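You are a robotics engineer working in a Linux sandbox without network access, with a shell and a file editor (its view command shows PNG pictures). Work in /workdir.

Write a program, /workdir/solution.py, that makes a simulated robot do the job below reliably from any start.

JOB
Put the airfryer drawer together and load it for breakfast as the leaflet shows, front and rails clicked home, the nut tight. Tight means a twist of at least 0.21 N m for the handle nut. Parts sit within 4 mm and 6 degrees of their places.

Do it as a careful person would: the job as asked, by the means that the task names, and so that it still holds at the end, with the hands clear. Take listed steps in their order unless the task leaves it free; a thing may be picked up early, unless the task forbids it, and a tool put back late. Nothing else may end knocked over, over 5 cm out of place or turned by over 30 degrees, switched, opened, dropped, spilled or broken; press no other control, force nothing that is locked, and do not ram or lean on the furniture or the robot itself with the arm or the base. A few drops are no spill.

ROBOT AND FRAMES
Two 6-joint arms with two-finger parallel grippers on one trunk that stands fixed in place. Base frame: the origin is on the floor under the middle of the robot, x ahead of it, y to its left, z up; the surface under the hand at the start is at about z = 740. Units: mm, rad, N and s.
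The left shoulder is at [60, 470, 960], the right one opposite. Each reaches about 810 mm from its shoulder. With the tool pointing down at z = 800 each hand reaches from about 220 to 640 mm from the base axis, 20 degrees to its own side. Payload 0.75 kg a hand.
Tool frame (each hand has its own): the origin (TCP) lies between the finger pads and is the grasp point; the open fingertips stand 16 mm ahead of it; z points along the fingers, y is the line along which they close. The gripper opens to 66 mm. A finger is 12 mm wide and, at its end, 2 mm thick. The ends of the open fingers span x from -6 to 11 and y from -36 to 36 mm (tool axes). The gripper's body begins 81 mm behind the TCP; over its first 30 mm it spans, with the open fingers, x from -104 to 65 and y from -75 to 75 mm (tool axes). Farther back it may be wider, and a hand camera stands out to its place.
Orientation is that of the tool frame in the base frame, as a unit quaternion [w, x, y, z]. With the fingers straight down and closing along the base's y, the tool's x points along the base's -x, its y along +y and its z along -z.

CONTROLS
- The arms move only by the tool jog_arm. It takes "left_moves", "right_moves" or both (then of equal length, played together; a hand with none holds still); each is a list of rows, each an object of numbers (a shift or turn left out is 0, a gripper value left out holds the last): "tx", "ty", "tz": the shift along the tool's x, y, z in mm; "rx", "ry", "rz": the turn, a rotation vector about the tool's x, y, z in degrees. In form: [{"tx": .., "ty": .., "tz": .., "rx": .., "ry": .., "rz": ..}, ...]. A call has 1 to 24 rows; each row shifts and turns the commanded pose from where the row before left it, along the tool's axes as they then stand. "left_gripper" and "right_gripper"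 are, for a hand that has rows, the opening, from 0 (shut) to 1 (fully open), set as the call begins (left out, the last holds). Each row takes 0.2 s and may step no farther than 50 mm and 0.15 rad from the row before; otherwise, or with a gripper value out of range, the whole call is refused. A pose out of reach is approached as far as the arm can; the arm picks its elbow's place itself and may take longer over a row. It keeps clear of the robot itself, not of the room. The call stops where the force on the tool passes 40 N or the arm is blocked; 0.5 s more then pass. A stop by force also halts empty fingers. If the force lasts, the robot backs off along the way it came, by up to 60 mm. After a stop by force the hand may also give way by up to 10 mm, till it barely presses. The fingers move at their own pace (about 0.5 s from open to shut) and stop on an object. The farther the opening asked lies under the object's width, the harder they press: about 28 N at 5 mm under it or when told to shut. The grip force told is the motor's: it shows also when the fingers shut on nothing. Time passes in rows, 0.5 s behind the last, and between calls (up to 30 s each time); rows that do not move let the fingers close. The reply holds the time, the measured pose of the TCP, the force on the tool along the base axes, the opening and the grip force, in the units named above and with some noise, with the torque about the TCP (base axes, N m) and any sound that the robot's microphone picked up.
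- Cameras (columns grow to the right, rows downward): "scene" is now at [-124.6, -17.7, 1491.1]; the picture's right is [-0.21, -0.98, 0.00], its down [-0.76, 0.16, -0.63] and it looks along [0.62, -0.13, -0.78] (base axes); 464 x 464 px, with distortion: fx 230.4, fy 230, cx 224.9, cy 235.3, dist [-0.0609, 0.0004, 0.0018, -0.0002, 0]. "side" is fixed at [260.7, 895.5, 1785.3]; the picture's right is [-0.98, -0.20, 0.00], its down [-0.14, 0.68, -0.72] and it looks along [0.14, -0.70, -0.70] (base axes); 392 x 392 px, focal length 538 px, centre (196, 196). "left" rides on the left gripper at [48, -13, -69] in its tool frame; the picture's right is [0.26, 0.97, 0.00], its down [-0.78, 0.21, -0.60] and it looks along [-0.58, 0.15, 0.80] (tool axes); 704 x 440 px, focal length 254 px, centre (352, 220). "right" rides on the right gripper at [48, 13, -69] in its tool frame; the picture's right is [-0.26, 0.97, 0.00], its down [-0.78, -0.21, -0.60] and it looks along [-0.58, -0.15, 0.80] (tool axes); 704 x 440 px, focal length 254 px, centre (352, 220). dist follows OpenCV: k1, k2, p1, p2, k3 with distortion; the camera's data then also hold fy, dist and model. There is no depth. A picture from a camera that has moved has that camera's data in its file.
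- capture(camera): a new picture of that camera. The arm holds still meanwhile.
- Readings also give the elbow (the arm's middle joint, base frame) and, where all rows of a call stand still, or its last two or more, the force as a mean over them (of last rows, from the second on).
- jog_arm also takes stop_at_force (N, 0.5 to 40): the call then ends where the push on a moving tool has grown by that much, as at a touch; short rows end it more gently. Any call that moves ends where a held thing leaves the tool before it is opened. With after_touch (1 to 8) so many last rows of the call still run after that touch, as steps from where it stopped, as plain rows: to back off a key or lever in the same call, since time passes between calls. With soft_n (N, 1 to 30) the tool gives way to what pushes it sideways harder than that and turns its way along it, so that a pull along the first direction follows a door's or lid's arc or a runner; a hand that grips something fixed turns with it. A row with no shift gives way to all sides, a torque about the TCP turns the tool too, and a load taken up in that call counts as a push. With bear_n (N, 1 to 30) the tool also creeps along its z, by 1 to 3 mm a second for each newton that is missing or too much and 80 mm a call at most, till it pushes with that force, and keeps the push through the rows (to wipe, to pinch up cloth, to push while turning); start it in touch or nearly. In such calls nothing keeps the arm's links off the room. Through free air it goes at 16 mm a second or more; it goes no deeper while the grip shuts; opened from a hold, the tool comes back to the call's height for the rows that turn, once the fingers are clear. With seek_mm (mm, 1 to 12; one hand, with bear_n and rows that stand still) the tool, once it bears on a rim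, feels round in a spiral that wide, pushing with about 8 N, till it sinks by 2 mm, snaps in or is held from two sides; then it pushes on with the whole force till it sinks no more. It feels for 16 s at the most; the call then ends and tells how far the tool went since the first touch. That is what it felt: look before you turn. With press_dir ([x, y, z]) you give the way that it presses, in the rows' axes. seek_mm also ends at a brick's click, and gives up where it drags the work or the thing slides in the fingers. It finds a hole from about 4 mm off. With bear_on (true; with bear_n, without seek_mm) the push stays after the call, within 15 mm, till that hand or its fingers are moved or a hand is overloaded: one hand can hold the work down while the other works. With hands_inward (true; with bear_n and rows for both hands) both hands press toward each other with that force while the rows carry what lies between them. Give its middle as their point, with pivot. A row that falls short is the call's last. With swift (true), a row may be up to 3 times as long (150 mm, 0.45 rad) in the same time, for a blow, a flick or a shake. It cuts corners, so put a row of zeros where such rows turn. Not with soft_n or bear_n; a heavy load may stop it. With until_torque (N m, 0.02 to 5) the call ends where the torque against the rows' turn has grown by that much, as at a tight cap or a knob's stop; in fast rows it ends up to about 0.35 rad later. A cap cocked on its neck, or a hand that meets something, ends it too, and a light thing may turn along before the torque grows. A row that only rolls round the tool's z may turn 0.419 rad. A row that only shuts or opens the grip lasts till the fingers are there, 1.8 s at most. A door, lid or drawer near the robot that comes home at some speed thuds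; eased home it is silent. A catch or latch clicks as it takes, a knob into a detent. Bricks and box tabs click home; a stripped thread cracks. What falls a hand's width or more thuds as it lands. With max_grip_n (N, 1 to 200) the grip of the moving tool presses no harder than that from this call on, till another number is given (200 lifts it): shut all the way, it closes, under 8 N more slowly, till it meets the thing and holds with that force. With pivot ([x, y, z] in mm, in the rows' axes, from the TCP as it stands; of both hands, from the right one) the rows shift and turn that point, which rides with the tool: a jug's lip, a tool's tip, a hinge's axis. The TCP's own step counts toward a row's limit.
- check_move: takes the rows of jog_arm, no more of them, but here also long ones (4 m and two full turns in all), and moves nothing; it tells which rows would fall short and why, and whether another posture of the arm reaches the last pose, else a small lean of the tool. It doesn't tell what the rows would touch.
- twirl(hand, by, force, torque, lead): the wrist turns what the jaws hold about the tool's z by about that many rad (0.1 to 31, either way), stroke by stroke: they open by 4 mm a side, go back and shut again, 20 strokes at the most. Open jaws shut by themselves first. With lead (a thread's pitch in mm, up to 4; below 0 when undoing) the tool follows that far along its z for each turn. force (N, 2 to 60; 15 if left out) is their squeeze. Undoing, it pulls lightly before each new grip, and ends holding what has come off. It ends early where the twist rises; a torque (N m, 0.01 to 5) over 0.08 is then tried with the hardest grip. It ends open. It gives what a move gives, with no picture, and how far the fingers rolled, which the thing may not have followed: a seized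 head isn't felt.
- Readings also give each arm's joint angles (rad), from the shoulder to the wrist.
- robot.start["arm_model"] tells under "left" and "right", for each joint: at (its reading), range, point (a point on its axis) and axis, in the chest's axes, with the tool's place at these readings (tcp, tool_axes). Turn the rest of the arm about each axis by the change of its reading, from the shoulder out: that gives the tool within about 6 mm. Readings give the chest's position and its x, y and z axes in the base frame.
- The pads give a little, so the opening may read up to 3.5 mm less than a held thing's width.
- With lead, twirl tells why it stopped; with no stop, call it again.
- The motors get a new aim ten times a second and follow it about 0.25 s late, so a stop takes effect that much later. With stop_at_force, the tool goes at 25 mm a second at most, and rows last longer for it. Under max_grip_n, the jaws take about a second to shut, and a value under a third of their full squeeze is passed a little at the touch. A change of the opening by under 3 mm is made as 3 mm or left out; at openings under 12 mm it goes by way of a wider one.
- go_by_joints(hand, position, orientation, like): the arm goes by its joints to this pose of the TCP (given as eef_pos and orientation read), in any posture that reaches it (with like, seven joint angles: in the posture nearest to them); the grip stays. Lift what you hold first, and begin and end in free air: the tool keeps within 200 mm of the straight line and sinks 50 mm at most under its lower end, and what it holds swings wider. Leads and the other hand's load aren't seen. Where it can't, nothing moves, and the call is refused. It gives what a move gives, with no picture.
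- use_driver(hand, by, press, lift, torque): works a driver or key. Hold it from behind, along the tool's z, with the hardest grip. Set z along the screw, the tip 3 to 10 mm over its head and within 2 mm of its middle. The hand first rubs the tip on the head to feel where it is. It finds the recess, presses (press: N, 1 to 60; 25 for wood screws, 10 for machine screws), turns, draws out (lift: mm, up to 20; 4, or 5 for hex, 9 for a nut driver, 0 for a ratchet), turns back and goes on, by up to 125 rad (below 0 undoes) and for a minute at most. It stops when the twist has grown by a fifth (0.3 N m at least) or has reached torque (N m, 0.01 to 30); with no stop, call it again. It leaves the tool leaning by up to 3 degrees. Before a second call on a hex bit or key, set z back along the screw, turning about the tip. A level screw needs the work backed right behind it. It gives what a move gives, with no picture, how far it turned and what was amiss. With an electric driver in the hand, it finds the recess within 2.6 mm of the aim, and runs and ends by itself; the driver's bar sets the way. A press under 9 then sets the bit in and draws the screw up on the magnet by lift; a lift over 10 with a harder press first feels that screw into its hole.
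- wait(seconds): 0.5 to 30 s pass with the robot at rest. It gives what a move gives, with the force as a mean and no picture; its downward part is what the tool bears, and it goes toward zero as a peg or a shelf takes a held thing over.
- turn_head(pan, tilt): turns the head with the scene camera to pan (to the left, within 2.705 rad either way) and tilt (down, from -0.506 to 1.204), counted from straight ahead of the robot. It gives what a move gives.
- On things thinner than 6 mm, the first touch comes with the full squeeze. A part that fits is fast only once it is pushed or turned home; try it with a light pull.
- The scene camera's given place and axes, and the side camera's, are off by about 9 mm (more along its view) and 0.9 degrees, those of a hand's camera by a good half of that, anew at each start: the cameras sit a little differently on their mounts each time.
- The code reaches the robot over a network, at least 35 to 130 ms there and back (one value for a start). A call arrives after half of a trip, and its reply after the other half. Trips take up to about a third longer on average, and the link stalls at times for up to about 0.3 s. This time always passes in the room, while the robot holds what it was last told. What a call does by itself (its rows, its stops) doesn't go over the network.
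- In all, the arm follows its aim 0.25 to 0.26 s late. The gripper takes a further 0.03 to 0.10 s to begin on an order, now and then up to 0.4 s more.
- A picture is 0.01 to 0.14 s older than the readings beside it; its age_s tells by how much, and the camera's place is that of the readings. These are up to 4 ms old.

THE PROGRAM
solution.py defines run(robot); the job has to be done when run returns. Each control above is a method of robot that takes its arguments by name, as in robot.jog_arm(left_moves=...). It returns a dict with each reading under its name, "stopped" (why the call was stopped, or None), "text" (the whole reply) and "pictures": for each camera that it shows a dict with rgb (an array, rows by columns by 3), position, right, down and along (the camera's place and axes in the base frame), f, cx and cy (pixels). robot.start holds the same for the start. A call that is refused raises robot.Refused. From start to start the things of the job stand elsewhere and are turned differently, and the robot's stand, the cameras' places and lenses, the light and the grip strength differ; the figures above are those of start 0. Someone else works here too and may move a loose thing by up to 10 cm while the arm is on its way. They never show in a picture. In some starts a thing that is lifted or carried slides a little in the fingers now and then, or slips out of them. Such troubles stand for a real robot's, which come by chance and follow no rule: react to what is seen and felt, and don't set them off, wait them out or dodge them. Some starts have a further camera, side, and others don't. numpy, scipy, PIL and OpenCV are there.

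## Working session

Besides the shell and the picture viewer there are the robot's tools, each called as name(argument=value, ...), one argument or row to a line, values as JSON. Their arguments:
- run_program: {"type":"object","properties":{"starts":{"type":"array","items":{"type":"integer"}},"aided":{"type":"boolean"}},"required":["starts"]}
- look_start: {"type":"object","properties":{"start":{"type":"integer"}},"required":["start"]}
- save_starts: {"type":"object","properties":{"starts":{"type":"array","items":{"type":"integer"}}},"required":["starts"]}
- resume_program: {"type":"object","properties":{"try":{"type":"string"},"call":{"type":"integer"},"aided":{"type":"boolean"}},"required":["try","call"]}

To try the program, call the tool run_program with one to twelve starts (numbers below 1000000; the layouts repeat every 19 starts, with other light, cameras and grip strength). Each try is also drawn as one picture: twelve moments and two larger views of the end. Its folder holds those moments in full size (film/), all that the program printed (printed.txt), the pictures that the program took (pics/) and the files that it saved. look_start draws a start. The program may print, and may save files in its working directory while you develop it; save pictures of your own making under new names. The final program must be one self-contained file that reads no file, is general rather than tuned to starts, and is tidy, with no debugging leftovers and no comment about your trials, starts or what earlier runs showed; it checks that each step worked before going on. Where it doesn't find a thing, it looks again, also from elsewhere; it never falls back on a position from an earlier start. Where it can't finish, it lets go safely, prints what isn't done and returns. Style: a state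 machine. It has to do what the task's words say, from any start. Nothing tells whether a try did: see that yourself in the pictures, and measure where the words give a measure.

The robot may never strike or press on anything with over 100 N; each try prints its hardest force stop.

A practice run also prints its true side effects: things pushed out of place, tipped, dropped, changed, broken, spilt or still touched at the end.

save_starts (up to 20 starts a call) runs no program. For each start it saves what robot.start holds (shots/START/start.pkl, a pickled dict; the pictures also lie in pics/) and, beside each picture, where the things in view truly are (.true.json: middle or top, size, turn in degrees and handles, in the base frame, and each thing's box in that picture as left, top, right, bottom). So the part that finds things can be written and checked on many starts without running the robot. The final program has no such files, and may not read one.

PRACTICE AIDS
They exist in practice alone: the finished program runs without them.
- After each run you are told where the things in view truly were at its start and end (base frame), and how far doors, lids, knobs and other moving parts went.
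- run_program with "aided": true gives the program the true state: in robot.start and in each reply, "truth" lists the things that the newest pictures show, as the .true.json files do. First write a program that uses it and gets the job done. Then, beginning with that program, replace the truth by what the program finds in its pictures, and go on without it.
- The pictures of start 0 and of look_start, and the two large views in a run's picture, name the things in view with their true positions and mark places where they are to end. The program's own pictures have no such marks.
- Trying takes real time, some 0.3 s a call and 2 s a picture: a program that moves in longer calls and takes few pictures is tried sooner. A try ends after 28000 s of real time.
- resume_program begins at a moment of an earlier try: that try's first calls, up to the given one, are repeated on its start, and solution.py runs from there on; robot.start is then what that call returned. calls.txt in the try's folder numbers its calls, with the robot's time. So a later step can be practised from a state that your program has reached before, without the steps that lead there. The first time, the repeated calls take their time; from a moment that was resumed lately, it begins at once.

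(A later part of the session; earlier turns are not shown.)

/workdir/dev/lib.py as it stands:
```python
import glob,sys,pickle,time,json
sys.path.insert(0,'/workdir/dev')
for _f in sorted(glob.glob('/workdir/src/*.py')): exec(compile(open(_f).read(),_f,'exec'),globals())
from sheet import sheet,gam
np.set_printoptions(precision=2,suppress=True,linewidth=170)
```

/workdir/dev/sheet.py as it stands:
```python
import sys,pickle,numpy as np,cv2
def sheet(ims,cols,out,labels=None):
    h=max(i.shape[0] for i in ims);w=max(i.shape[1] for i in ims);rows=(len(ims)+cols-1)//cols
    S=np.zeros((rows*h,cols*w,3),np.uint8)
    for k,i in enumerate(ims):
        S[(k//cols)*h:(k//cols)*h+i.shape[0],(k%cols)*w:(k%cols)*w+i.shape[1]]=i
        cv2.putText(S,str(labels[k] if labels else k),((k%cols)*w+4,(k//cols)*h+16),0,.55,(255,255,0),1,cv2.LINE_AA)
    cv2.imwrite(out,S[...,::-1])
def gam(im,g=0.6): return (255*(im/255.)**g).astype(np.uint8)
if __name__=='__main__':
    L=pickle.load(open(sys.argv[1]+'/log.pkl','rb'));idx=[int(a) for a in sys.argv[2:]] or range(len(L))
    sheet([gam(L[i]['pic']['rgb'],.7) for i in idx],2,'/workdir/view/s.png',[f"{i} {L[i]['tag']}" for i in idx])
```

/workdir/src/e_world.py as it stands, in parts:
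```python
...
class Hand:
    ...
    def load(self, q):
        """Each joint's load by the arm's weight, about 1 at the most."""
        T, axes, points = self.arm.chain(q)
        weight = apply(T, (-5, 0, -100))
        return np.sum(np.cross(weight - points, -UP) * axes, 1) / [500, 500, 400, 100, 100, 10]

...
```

run_program(
  starts=[100,101,102,103,104,105,106,107,108,109],
  aided=true,
)

```text
start 100: the program crashed; ended at 12 s after 12 calls; force stops 0; side effects: none; picture: runs/010_start100/film.png
truly, at the start (base frame, mm): fryer pan middle [538.0, -15.0, 789.0], turned 178.0 degrees; drawer handle middle [437.0, -258.0, 757.0], turned -4.0 degrees; crisper plate middle [570.0, 361.0, 769.0], turned -29.0 degrees; teal egg mould middle [466.0, 156.0, 768.0], turned -66.0 degrees; orange egg mould middle [325.0, 323.0, 768.0], turned 121.0 degrees; orange egg mould middle [401.0, 306.0, 768.0], turned -91.0 degrees; teal egg mould middle [402.0, 386.0, 768.0], turned -91.0 degrees; sausage spit middle [476.0, -304.0, 763.0], turned -91.0 degrees; sausage spit middle [475.0, -344.0, 763.0], turned -91.0 degrees; sausage spit middle [475.0, -384.0, 763.0], turned -91.0 degrees; sausage spit middle [474.0, -424.0, 763.0], turned -91.0 degrees; drawer front middle [541.0, -204.0, 790.0], turned -91.0 degrees; handle nut middle [330.0, -175.0, 755.0], turned 89.0 degrees; notched rail middle [408.0, 1.0, 761.0], turned -91.0 degrees; notched rail middle [343.0, 5.0, 753.0], turned -90.0 degrees; white kitchen board middle [482.0, -20.0, 755.0], turned -91.0 degrees
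truly, at the end (base frame, mm): fryer pan middle [538.0, -15.0, 789.0], turned 178.0 degrees; drawer handle middle [437.0, -258.0, 757.0], turned -4.0 degrees; crisper plate middle [570.0, 361.0, 769.0], turned -29.0 degrees; teal egg mould middle [466.0, 156.0, 768.0], turned -66.0 degrees; orange egg mould middle [325.0, 323.0, 768.0], turned 121.0 degrees; orange egg mould middle [401.0, 306.0, 768.0], turned -91.0 degrees; teal egg mould middle [402.0, 386.0, 768.0], turned -91.0 degrees; sausage spit middle [476.0, -304.0, 763.0], turned -91.0 degrees; sausage spit middle [475.0, -344.0, 763.0], turned -91.0 degrees; sausage spit middle [475.0, -384.0, 763.0], turned -91.0 degrees; sausage spit middle [474.0, -424.0, 763.0], turned -91.0 degrees; drawer front middle [541.0, -204.0, 790.0], turned -91.0 degrees; handle nut middle [330.0, -175.0, 755.0], turned 89.0 degrees; notched rail middle [408.0, 1.0, 761.0], turned -91.0 degrees; notched rail middle [343.0, 5.0, 753.0], turned -90.0 degrees
Traceback (most recent call last):
  File "solution.py", line 477, in call
    reply = getattr(self.robot, control)(**arguments)
Refused: it found no way there; nothing moved

During handling of the above exception, another exception occurred:

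Traceback (most recent call last):
  File "solution.py", line 933, in run
    a.fall_in_step(q);w.take(h)
    ~~~~~~~~~~~~~~^^^
  File "solution.py", line 457, in fall_in_step
    self.rig.call('go_by_joints', hand=self.side, position=T[:3, 3].tolist(),
    ~~~~~~~~~~~~~^^^^^^^^^^^^^^^^^^^^^^^^^^^^^^^^^^^^^^^^^^^^^^^^^^^^^^^^^^^^
  File "solution.py", line 918, in spy
    r=call(control,**a);log.append((control,{k:v for k,v in r.items() if k!='text'}));return r
  File "solution.py", line 479, in call
    raise Trouble(f'{control} was refused: {refusal}')
<run_path>.Trouble: go_by_joints was refused: it found no way there; nothing moved

start 101: the program ran to its end; ended at 36 s after 27 calls; force stops 0; side effects: none; picture: runs/010_start101/film.png
truly, at the start (base frame, mm): fryer pan middle [558.0, -153.0, 789.0], turned -86.0 degrees; drawer handle middle [404.0, -287.0, 757.0], turned -89.0 degrees; crisper plate middle [584.0, 121.0, 773.0], turned 152.0 degrees; teal egg mould middle [393.0, 85.0, 768.0], turned -9.0 degrees; orange egg mould middle [326.0, 31.0, 768.0], turned -97.0 degrees; orange egg mould middle [459.0, 333.0, 766.0], turned -20.0 degrees; teal egg mould middle [520.0, 368.0, 760.0], turned -153.0 degrees; sausage spit middle [477.0, -410.0, 763.0], turned -89.0 degrees; sausage spit middle [478.0, -450.0, 763.0], turned -89.0 degrees; sausage spit middle [478.0, -490.0, 763.0], turned -89.0 degrees; sausage spit middle [479.0, -530.0, 763.0], turned -89.0 degrees; drawer front middle [539.0, -309.0, 790.0], turned -89.0 degrees; handle nut middle [355.0, -296.0, 755.0], turned 78.0 degrees; notched rail middle [401.0, -107.0, 761.0], turned -89.0 degrees; notched rail middle [349.0, -108.0, 761.0], turned -89.0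 degrees; white kitchen board middle [476.0, -126.0, 755.0], turned -89.0 degrees
truly, at the end (base frame, mm): fryer pan middle [558.0, -153.0, 789.0], turned -86.0 degrees; drawer handle middle [404.0, -287.0, 757.0], turned -89.0 degrees; crisper plate middle [584.0, 121.0, 773.0], turned 152.0 degrees; teal egg mould middle [393.0, 85.0, 768.0], turned -9.0 degrees; orange egg mould middle [326.0, 31.0, 768.0], turned -97.0 degrees; orange egg mould middle [459.0, 333.0, 766.0], turned -20.0 degrees; teal egg mould middle [520.0, 368.0, 760.0], turned -153.0 degrees; sausage spit middle [477.0, -410.0, 763.0], turned -89.0 degrees; sausage spit middle [478.0, -450.0, 763.0], turned -89.0 degrees; sausage spit middle [478.0, -490.0, 763.0], turned -89.0 degrees; sausage spit middle [479.0, -530.0, 763.0], turned -89.0 degrees; drawer front middle [539.0, -309.0, 790.0], turned -89.0 degrees; handle nut middle [355.0, -296.0, 755.0], turned 78.0 degrees; notched rail middle [401.0, -107.0, 761.0], turned -89.0 degrees; notched rail middle [349.0, -108.0, 761.0], turned -89.0 degrees

start 102: the program ran to its end; ended at 36 s after 27 calls; force stops 0; side effects: none; picture: runs/010_start102/film.png
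truly, at the start (base frame, mm): fryer pan middle [590.0, -210.0, 789.0], turned -163.0 degrees; drawer handle middle [415.0, -330.0, 757.0], turned -90.0 degrees; crisper plate middle [623.0, 112.0, 769.0], turned -105.0 degrees; teal egg mould middle [386.0, 294.0, 765.0], turned -38.0 degrees; orange egg mould middle [315.0, 60.0, 766.0], turned 121.0 degrees; orange egg mould middle [485.0, 294.0, 765.0], turned -70.0 degrees; teal egg mould middle [407.0, 151.0, 768.0], turned -33.0 degrees; sausage spit middle [486.0, -455.0, 763.0], turned -90.0 degrees; sausage spit middle [486.0, -495.0, 763.0], turned -90.0 degrees; sausage spit middle [486.0, -535.0, 763.0], turned -90.0 degrees; sausage spit middle [486.0, -575.0, 763.0], turned -90.0 degrees; drawer front middle [550.0, -354.0, 790.0], turned -90.0 degrees; handle nut middle [358.0, -330.0, 755.0], turned -90.0 degrees; notched rail middle [403.0, -139.0, 753.0], turned 87.0 degrees; notched rail middle [363.0, -150.0, 761.0], turned -90.0 degrees; white kitchen board middle [490.0, -170.0, 755.0], turned -90.0 degrees
truly, at the end (base frame, mm): fryer pan middle [590.0, -210.0, 789.0], turned -163.0 degrees; drawer handle middle [415.0, -330.0, 757.0], turned -90.0 degrees; crisper plate middle [623.0, 112.0, 769.0], turned -105.0 degrees; teal egg mould middle [386.0, 294.0, 765.0], turned -38.0 degrees; orange egg mould middle [315.0, 60.0, 766.0], turned 121.0 degrees; orange egg mould middle [485.0, 294.0, 765.0], turned -70.0 degrees; teal egg mould middle [407.0, 151.0, 768.0], turned -33.0 degrees; sausage spit middle [486.0, -455.0, 763.0], turned -90.0 degrees; sausage spit middle [486.0, -495.0, 763.0], turned -90.0 degrees; sausage spit middle [486.0, -535.0, 763.0], turned -90.0 degrees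; sausage spit middle [486.0, -575.0, 763.0], turned -90.0 degrees; drawer front middle [550.0, -354.0, 790.0], turned -90.0 degrees; handle nut middle [358.0, -330.0, 755.0], turned -90.0 degrees; notched rail middle [403.0, -139.0, 753.0], turned 87.0 degrees; notched rail middle [363.0, -150.0, 761.0], turned -90.0 degrees

start 103: the program ran to its end; ended at 38 s after 27 calls; force stops 0; side effects: none; picture: runs/010_start103/film.png
truly, at the start (base frame, mm): fryer pan middle [610.0, 56.0, 789.0], turned -102.0 degrees; drawer handle middle [351.0, -220.0, 757.0], turned 176.0 degrees; crisper plate middle [572.0, 382.0, 773.0], turned 82.0 degrees; teal egg mould middle [327.0, 328.0, 768.0], turned 30.0 degrees; orange egg mould middle [365.0, 179.0, 768.0], turned 87.0 degrees; orange egg mould middle [405.0, 341.0, 768.0], turned -91.0 degrees; teal egg mould middle [428.0, 534.0, 760.0], turned -120.0 degrees; sausage spit middle [474.0, -270.0, 763.0], turned -91.0 degrees; sausage spit middle [473.0, -310.0, 763.0], turned -91.0 degrees; sausage spit middle [472.0, -350.0, 763.0], turned -91.0 degrees; sausage spit middle [471.0, -390.0, 763.0], turned -91.0 degrees; drawer front middle [540.0, -171.0, 790.0], turned -91.0 degrees; handle nut middle [348.0, -143.0, 755.0], turned -91.0 degrees; notched rail middle [409.0, 36.0, 761.0], turned -91.0 degrees; notched rail middle [357.0, 37.0, 761.0], turned -91.0 degrees; white kitchen board middle [484.0, 15.0, 755.0], turned -91.0 degrees
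truly, at the end (base frame, mm): fryer pan middle [610.0, 56.0, 789.0], turned -102.0 degrees; drawer handle middle [351.0, -220.0, 757.0], turned 176.0 degrees; crisper plate middle [572.0, 382.0, 773.0], turned 82.0 degrees; teal egg mould middle [327.0, 328.0, 768.0], turned 30.0 degrees; orange egg mould middle [365.0, 179.0, 768.0], turned 87.0 degrees; orange egg mould middle [405.0, 341.0, 768.0], turned -91.0 degrees; teal egg mould middle [428.0, 534.0, 760.0], turned -120.0 degrees; sausage spit middle [474.0, -270.0, 763.0], turned -91.0 degrees; sausage spit middle [473.0, -310.0, 763.0], turned -91.0 degrees; sausage spit middle [472.0, -350.0, 763.0], turned -91.0 degrees; sausage spit middle [471.0, -390.0, 763.0], turned -91.0 degrees; drawer front middle [540.0, -171.0, 790.0], turned -91.0 degrees; handle nut middle [348.0, -143.0, 755.0], turned -91.0 degrees; notched rail middle [409.0, 36.0, 761.0], turned -91.0 degrees; notched rail middle [357.0, 37.0, 761.0], turned -91.0 degrees

start 104: the program ran to its end; ended at 35 s after 27 calls; force stops 0; side effects: none; picture: runs/010_start104/film.png
truly, at the start (base frame, mm): fryer pan middle [614.0, -111.0, 789.0], turned 108.0 degrees; drawer handle middle [348.0, -358.0, 757.0], turned -1.0 degrees; crisper plate middle [639.0, 199.0, 769.0], turned -99.0 degrees; teal egg mould middle [441.0, 40.0, 768.0], turned 4.0 degrees; orange egg mould middle [332.0, 278.0, 768.0], turned 92.0 degrees; orange egg mould middle [503.0, 308.0, 768.0], turned 113.0 degrees; teal egg mould middle [431.0, 299.0, 768.0], turned 75.0 degrees; sausage spit middle [486.0, -405.0, 763.0], turned -90.0 degrees; sausage spit middle [486.0, -445.0, 763.0], turned -90.0 degrees; sausage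 spit middle [486.0, -485.0, 763.0], turned -90.0 degrees; sausage spit middle [486.0, -525.0, 763.0], turned -90.0 degrees; drawer front middle [550.0, -304.0, 790.0], turned -90.0 degrees; handle nut middle [358.0, -280.0, 755.0], turned -90.0 degrees; notched rail middle [415.0, -100.0, 761.0], turned -90.0 degrees; notched rail middle [365.0, -82.0, 753.0], turned 76.0 degrees; white kitchen board middle [490.0, -120.0, 755.0], turned -90.0 degrees
truly, at the end (base frame, mm): fryer pan middle [614.0, -111.0, 789.0], turned 108.0 degrees; drawer handle middle [348.0, -358.0, 757.0], turned -1.0 degrees; crisper plate middle [639.0, 199.0, 769.0], turned -99.0 degrees; teal egg mould middle [441.0, 40.0, 768.0], turned 4.0 degrees; orange egg mould middle [332.0, 278.0, 768.0], turned 92.0 degrees; orange egg mould middle [503.0, 308.0, 768.0], turned 113.0 degrees; teal egg mould middle [431.0, 299.0, 768.0], turned 75.0 degrees; sausage spit middle [486.0, -405.0, 763.0], turned -90.0 degrees; sausage spit middle [486.0, -445.0, 763.0], turned -90.0 degrees; sausage spit middle [486.0, -485.0, 763.0], turned -90.0 degrees; sausage spit middle [486.0, -525.0, 763.0], turned -90.0 degrees; drawer front middle [550.0, -304.0, 790.0], turned -90.0 degrees; handle nut middle [358.0, -280.0, 755.0], turned -90.0 degrees; notched rail middle [415.0, -100.0, 761.0], turned -90.0 degrees; notched rail middle [365.0, -82.0, 753.0], turned 76.0 degrees

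start 105: the program ran to its end; ended at 37 s after 27 calls; force stops 0; side effects: none; picture: runs/010_start105/film.png
truly, at the start (base frame, mm): fryer pan middle [545.0, -69.0, 789.0], turned 60.0 degrees; drawer handle middle [265.0, -385.0, 754.0], turned 91.0 degrees; crisper plate middle [534.0, 286.0, 773.0], turned -49.0 degrees; teal egg mould middle [277.0, 139.0, 768.0], turned 36.0 degrees; orange egg mould middle [404.0, 125.0, 768.0], turned 133.0 degrees; orange egg mould middle [355.0, 255.0, 768.0], turned -90.0 degrees; teal egg mould middle [354.0, 377.0, 768.0], turned 105.0 degrees; sausage spit middle [436.0, -355.0, 763.0], turned -90.0 degrees; sausage spit middle [436.0, -395.0, 763.0], turned -90.0 degrees; sausage spit middle [436.0, -435.0, 763.0], turned -90.0 degrees; sausage spit middle [436.0, -475.0, 763.0], turned -90.0 degrees; drawer front middle [500.0, -254.0, 790.0], turned -90.0 degrees; handle nut middle [294.0, -215.0, 755.0], turned -100.0 degrees; notched rail middle [365.0, -50.0, 761.0], turned -90.0 degrees; notched rail middle [313.0, -50.0, 761.0], turned -90.0 degrees; white kitchen board middle [440.0, -70.0, 755.0], turned -90.0 degrees
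truly, at the end (base frame, mm): fryer pan middle [545.0, -69.0, 789.0], turned 60.0 degrees; drawer handle middle [265.0, -385.0, 754.0], turned 91.0 degrees; crisper plate middle [534.0, 286.0, 773.0], turned -49.0 degrees; teal egg mould middle [277.0, 139.0, 768.0], turned 36.0 degrees; orange egg mould middle [404.0, 125.0, 768.0], turned 133.0 degrees; orange egg mould middle [355.0, 255.0, 768.0], turned -90.0 degrees; teal egg mould middle [354.0, 377.0, 768.0], turned 105.0 degrees; sausage spit middle [436.0, -355.0, 763.0], turned -90.0 degrees; sausage spit middle [436.0, -395.0, 763.0], turned -90.0 degrees; sausage spit middle [436.0, -435.0, 763.0], turned -90.0 degrees; sausage spit middle [436.0, -475.0, 763.0], turned -90.0 degrees; drawer front middle [500.0, -254.0, 790.0], turned -90.0 degrees; handle nut middle [294.0, -215.0, 755.0], turned -100.0 degrees; notched rail middle [365.0, -50.0, 761.0], turned -90.0 degrees; notched rail middle [313.0, -50.0, 761.0], turned -90.0 degrees

start 106: the program ran to its end; ended at 37 s after 27 calls; force stops 0; side effects: none; picture: runs/010_start106/film.png
truly, at the start (base frame, mm): fryer pan middle [579.0, -33.0, 789.0], turned 72.0 degrees; drawer handle middle [410.0, -162.0, 757.0], turned -77.0 degrees; crisper plate middle [605.0, 207.0, 769.0], turned -7.0 degrees; teal egg mould middle [315.0, 184.0, 766.0], turned -6.0 degrees; orange egg mould middle [313.0, 411.0, 765.0], turned -103.0 degrees; orange egg mould middle [491.0, 523.0, 760.0], turned -116.0 degrees; teal egg mould middle [439.0, 396.0, 768.0], turned -94.0 degrees; sausage spit middle [486.0, -305.0, 763.0], turned -90.0 degrees; sausage spit middle [486.0, -345.0, 763.0], turned -90.0 degrees;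 sausage spit middle [486.0, -385.0, 763.0], turned -90.0 degrees; sausage spit middle [486.0, -425.0, 763.0], turned -90.0 degrees; drawer front middle [550.0, -204.0, 790.0], turned -90.0 degrees; handle nut middle [358.0, -180.0, 755.0], turned -90.0 degrees; notched rail middle [433.0, 11.0, 753.0], turned 97.0 degrees; notched rail middle [363.0, 0.0, 761.0], turned -90.0 degrees; white kitchen board middle [490.0, -20.0, 755.0], turned -90.0 degrees
truly, at the end (base frame, mm): fryer pan middle [579.0, -33.0, 789.0], turned 72.0 degrees; drawer handle middle [410.0, -162.0, 757.0], turned -77.0 degrees; crisper plate middle [605.0, 207.0, 769.0], turned -7.0 degrees; teal egg mould middle [315.0, 184.0, 766.0], turned -6.0 degrees; orange egg mould middle [313.0, 411.0, 765.0], turned -103.0 degrees; orange egg mould middle [491.0, 523.0, 760.0], turned -116.0 degrees; teal egg mould middle [439.0, 396.0, 768.0], turned -94.0 degrees; sausage spit middle [486.0, -305.0, 763.0], turned -90.0 degrees; sausage spit middle [486.0, -345.0, 763.0], turned -90.0 degrees; sausage spit middle [486.0, -385.0, 763.0], turned -90.0 degrees; sausage spit middle [486.0, -425.0, 763.0], turned -90.0 degrees; drawer front middle [550.0, -204.0, 790.0], turned -90.0 degrees; handle nut middle [358.0, -180.0, 755.0], turned -90.0 degrees; notched rail middle [433.0, 11.0, 753.0], turned 97.0 degrees; notched rail middle [363.0, 0.0, 761.0], turned -90.0 degrees

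start 107: the program ran to its end; ended at 39 s after 27 calls; force stops 0; side effects: none; picture: runs/010_start107/film.png
truly, at the start (base frame, mm): fryer pan middle [541.0, 19.0, 789.0], turned -177.0 degrees; drawer handle middle [370.0, -171.0, 757.0], turned -91.0 degrees; crisper plate middle [554.0, 221.0, 769.0], turned -9.0 degrees; teal egg mould middle [328.0, 142.0, 768.0], turned 63.0 degrees; orange egg mould middle [300.0, 223.0, 768.0], turned -25.0 degrees; orange egg mould middle [495.0, 403.0, 768.0], turned 163.0 degrees; teal egg mould middle [355.0, 320.0, 768.0], turned 120.0 degrees; sausage spit middle [440.0, -296.0, 763.0], turned -91.0 degrees; sausage spit middle [439.0, -336.0, 763.0], turned -91.0 degrees; sausage spit middle [439.0, -376.0, 763.0], turned -91.0 degrees; sausage spit middle [439.0, -416.0, 763.0], turned -91.0 degrees; drawer front middle [505.0, -196.0, 790.0], turned -91.0 degrees; handle nut middle [313.0, -171.0, 755.0], turned -91.0 degrees; notched rail middle [371.0, 9.0, 761.0], turned -91.0 degrees; notched rail middle [319.0, 9.0, 761.0], turned -91.0 degrees; white kitchen board middle [446.0, -12.0, 755.0], turned -91.0 degrees
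truly, at the end (base frame, mm): fryer pan middle [541.0, 19.0, 789.0], turned -177.0 degrees; drawer handle middle [370.0, -171.0, 757.0], turned -91.0 degrees; crisper plate middle [554.0, 221.0, 769.0], turned -9.0 degrees; teal egg mould middle [328.0, 142.0, 768.0], turned 63.0 degrees; orange egg mould middle [300.0, 223.0, 768.0], turned -25.0 degrees; orange egg mould middle [495.0, 403.0, 768.0], turned 163.0 degrees; teal egg mould middle [355.0, 320.0, 768.0], turned 120.0 degrees; sausage spit middle [440.0, -296.0, 763.0], turned -91.0 degrees; sausage spit middle [439.0, -336.0, 763.0], turned -91.0 degrees; sausage spit middle [439.0, -376.0, 763.0], turned -91.0 degrees; sausage spit middle [439.0, -416.0, 763.0], turned -91.0 degrees; drawer front middle [505.0, -196.0, 790.0], turned -91.0 degrees; handle nut middle [313.0, -171.0, 755.0], turned -91.0 degrees; notched rail middle [371.0, 9.0, 761.0], turned -91.0 degrees; notched rail middle [319.0, 9.0, 761.0], turned -91.0 degrees

start 108: the program ran to its end; ended at 35 s after 27 calls; force stops 0; side effects: none; picture: runs/010_start108/film.png
truly, at the start (base frame, mm): fryer pan middle [600.0, -136.0, 789.0], turned 168.0 degrees; drawer handle middle [415.0, -280.0, 757.0], turned -90.0 degrees; crisper plate middle [630.0, 116.0, 769.0], turned -106.0 degrees; teal egg mould middle [336.0, 220.0, 768.0], turned 70.0 degrees; orange egg mould middle [408.0, 70.0, 768.0], turned 82.0 degrees; orange egg mould middle [407.0, 349.0, 764.0], turned -180.0 degrees; teal egg mould middle [483.0, 289.0, 768.0], turned -96.0 degrees; sausage spit middle [486.0, -404.0, 763.0], turned -90.0 degrees; sausage spit middle [486.0, -444.0, 763.0], turned -90.0 degrees; sausage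 spit middle [486.0, -484.0, 763.0], turned -90.0 degrees; sausage spit middle [486.0, -524.0, 763.0], turned -90.0 degrees; drawer front middle [550.0, -304.0, 790.0], turned -90.0 degrees; handle nut middle [366.0, -261.0, 755.0], turned 171.0 degrees; notched rail middle [415.0, -100.0, 761.0], turned -90.0 degrees; notched rail middle [363.0, -100.0, 761.0], turned -90.0 degrees; white kitchen board middle [490.0, -120.0, 755.0], turned -90.0 degrees
truly, at the end (base frame, mm): fryer pan middle [600.0, -136.0, 789.0], turned 168.0 degrees; drawer handle middle [415.0, -280.0, 757.0], turned -90.0 degrees; crisper plate middle [630.0, 116.0, 769.0], turned -106.0 degrees; teal egg mould middle [336.0, 220.0, 768.0], turned 70.0 degrees; orange egg mould middle [408.0, 70.0, 768.0], turned 82.0 degrees; orange egg mould middle [407.0, 349.0, 764.0], turned -180.0 degrees; teal egg mould middle [483.0, 289.0, 768.0], turned -96.0 degrees; sausage spit middle [486.0, -404.0, 763.0], turned -90.0 degrees; sausage spit middle [486.0, -444.0, 763.0], turned -90.0 degrees; sausage spit middle [486.0, -484.0, 763.0], turned -90.0 degrees; sausage spit middle [486.0, -524.0, 763.0], turned -90.0 degrees; drawer front middle [550.0, -304.0, 790.0], turned -90.0 degrees; handle nut middle [366.0, -261.0, 755.0], turned 171.0 degrees; notched rail middle [415.0, -100.0, 761.0], turned -90.0 degrees; notched rail middle [363.0, -100.0, 761.0], turned -90.0 degrees

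start 109: the program ran to its end; ended at 35 s after 27 calls; force stops 0; side effects: none; picture: runs/010_start109/film.png
truly, at the start (base frame, mm): fryer pan middle [629.0, -145.0, 789.0], turned -89.0 degrees; drawer handle middle [326.0, -423.0, 757.0], turned -52.0 degrees; crisper plate middle [551.0, 189.0, 773.0], turned 61.0 degrees; teal egg mould middle [338.0, 88.0, 768.0], turned 131.0 degrees; orange egg mould middle [335.0, 186.0, 768.0], turned -38.0 degrees; orange egg mould middle [532.0, 384.0, 760.0], turned 96.0 degrees; teal egg mould middle [405.0, 285.0, 768.0], turned -90.0 degrees; sausage spit middle [486.0, -405.0, 763.0], turned -90.0 degrees; sausage spit middle [486.0, -445.0, 763.0], turned -90.0 degrees; sausage spit middle [486.0, -485.0, 763.0], turned -90.0 degrees; sausage spit middle [486.0, -525.0, 763.0], turned -90.0 degrees; drawer front middle [550.0, -304.0, 790.0], turned -90.0 degrees; handle nut middle [358.0, -280.0, 755.0], turned -90.0 degrees; notched rail middle [415.0, -100.0, 761.0], turned -90.0 degrees; notched rail middle [363.0, -100.0, 761.0], turned -90.0 degrees; white kitchen board middle [490.0, -120.0, 755.0], turned -90.0 degrees
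truly, at the end (base frame, mm): fryer pan middle [629.0, -145.0, 789.0], turned -89.0 degrees; drawer handle middle [326.0, -423.0, 757.0], turned -52.0 degrees; crisper plate middle [551.0, 189.0, 773.0], turned 61.0 degrees; teal egg mould middle [338.0, 88.0, 768.0], turned 131.0 degrees; orange egg mould middle [335.0, 186.0, 768.0], turned -38.0 degrees; orange egg mould middle [532.0, 384.0, 760.0], turned 96.0 degrees; teal egg mould middle [405.0, 285.0, 768.0], turned -90.0 degrees; sausage spit middle [486.0, -405.0, 763.0], turned -90.0 degrees; sausage spit middle [486.0, -445.0, 763.0], turned -90.0 degrees; sausage spit middle [486.0, -485.0, 763.0], turned -90.0 degrees; sausage spit middle [486.0, -525.0, 763.0], turned -90.0 degrees; drawer front middle [550.0, -304.0, 790.0], turned -90.0 degrees; handle nut middle [358.0, -280.0, 755.0], turned -90.0 degrees; notched rail middle [415.0, -100.0, 761.0], turned -90.0 degrees; notched rail middle [363.0, -100.0, 761.0], turned -90.0 degrees
```

```bash
cd /workdir; python3 - <<'E'
import sys;sys.path.insert(0,'dev')
from lib import *
def pics(s): return [list(r['pictures'].values())[0]['rgb'] for c,r in pickle.load(open(f'runs/010_start{s}/log.pkl','rb')) if c=='capture']
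P=pics(102);ims=[P[i] for i in(5,6,7,8,9,10)]
sheet(ims,2,'view/s.png')
sheet([cv2.resize(gam(pics(s)[11])[::-1,::-1][190:440,170:540],None,fx=1.25,fy=1.25) for s in range(101,110)],3,'view/t.png')
E
```

```text
(no output)
```

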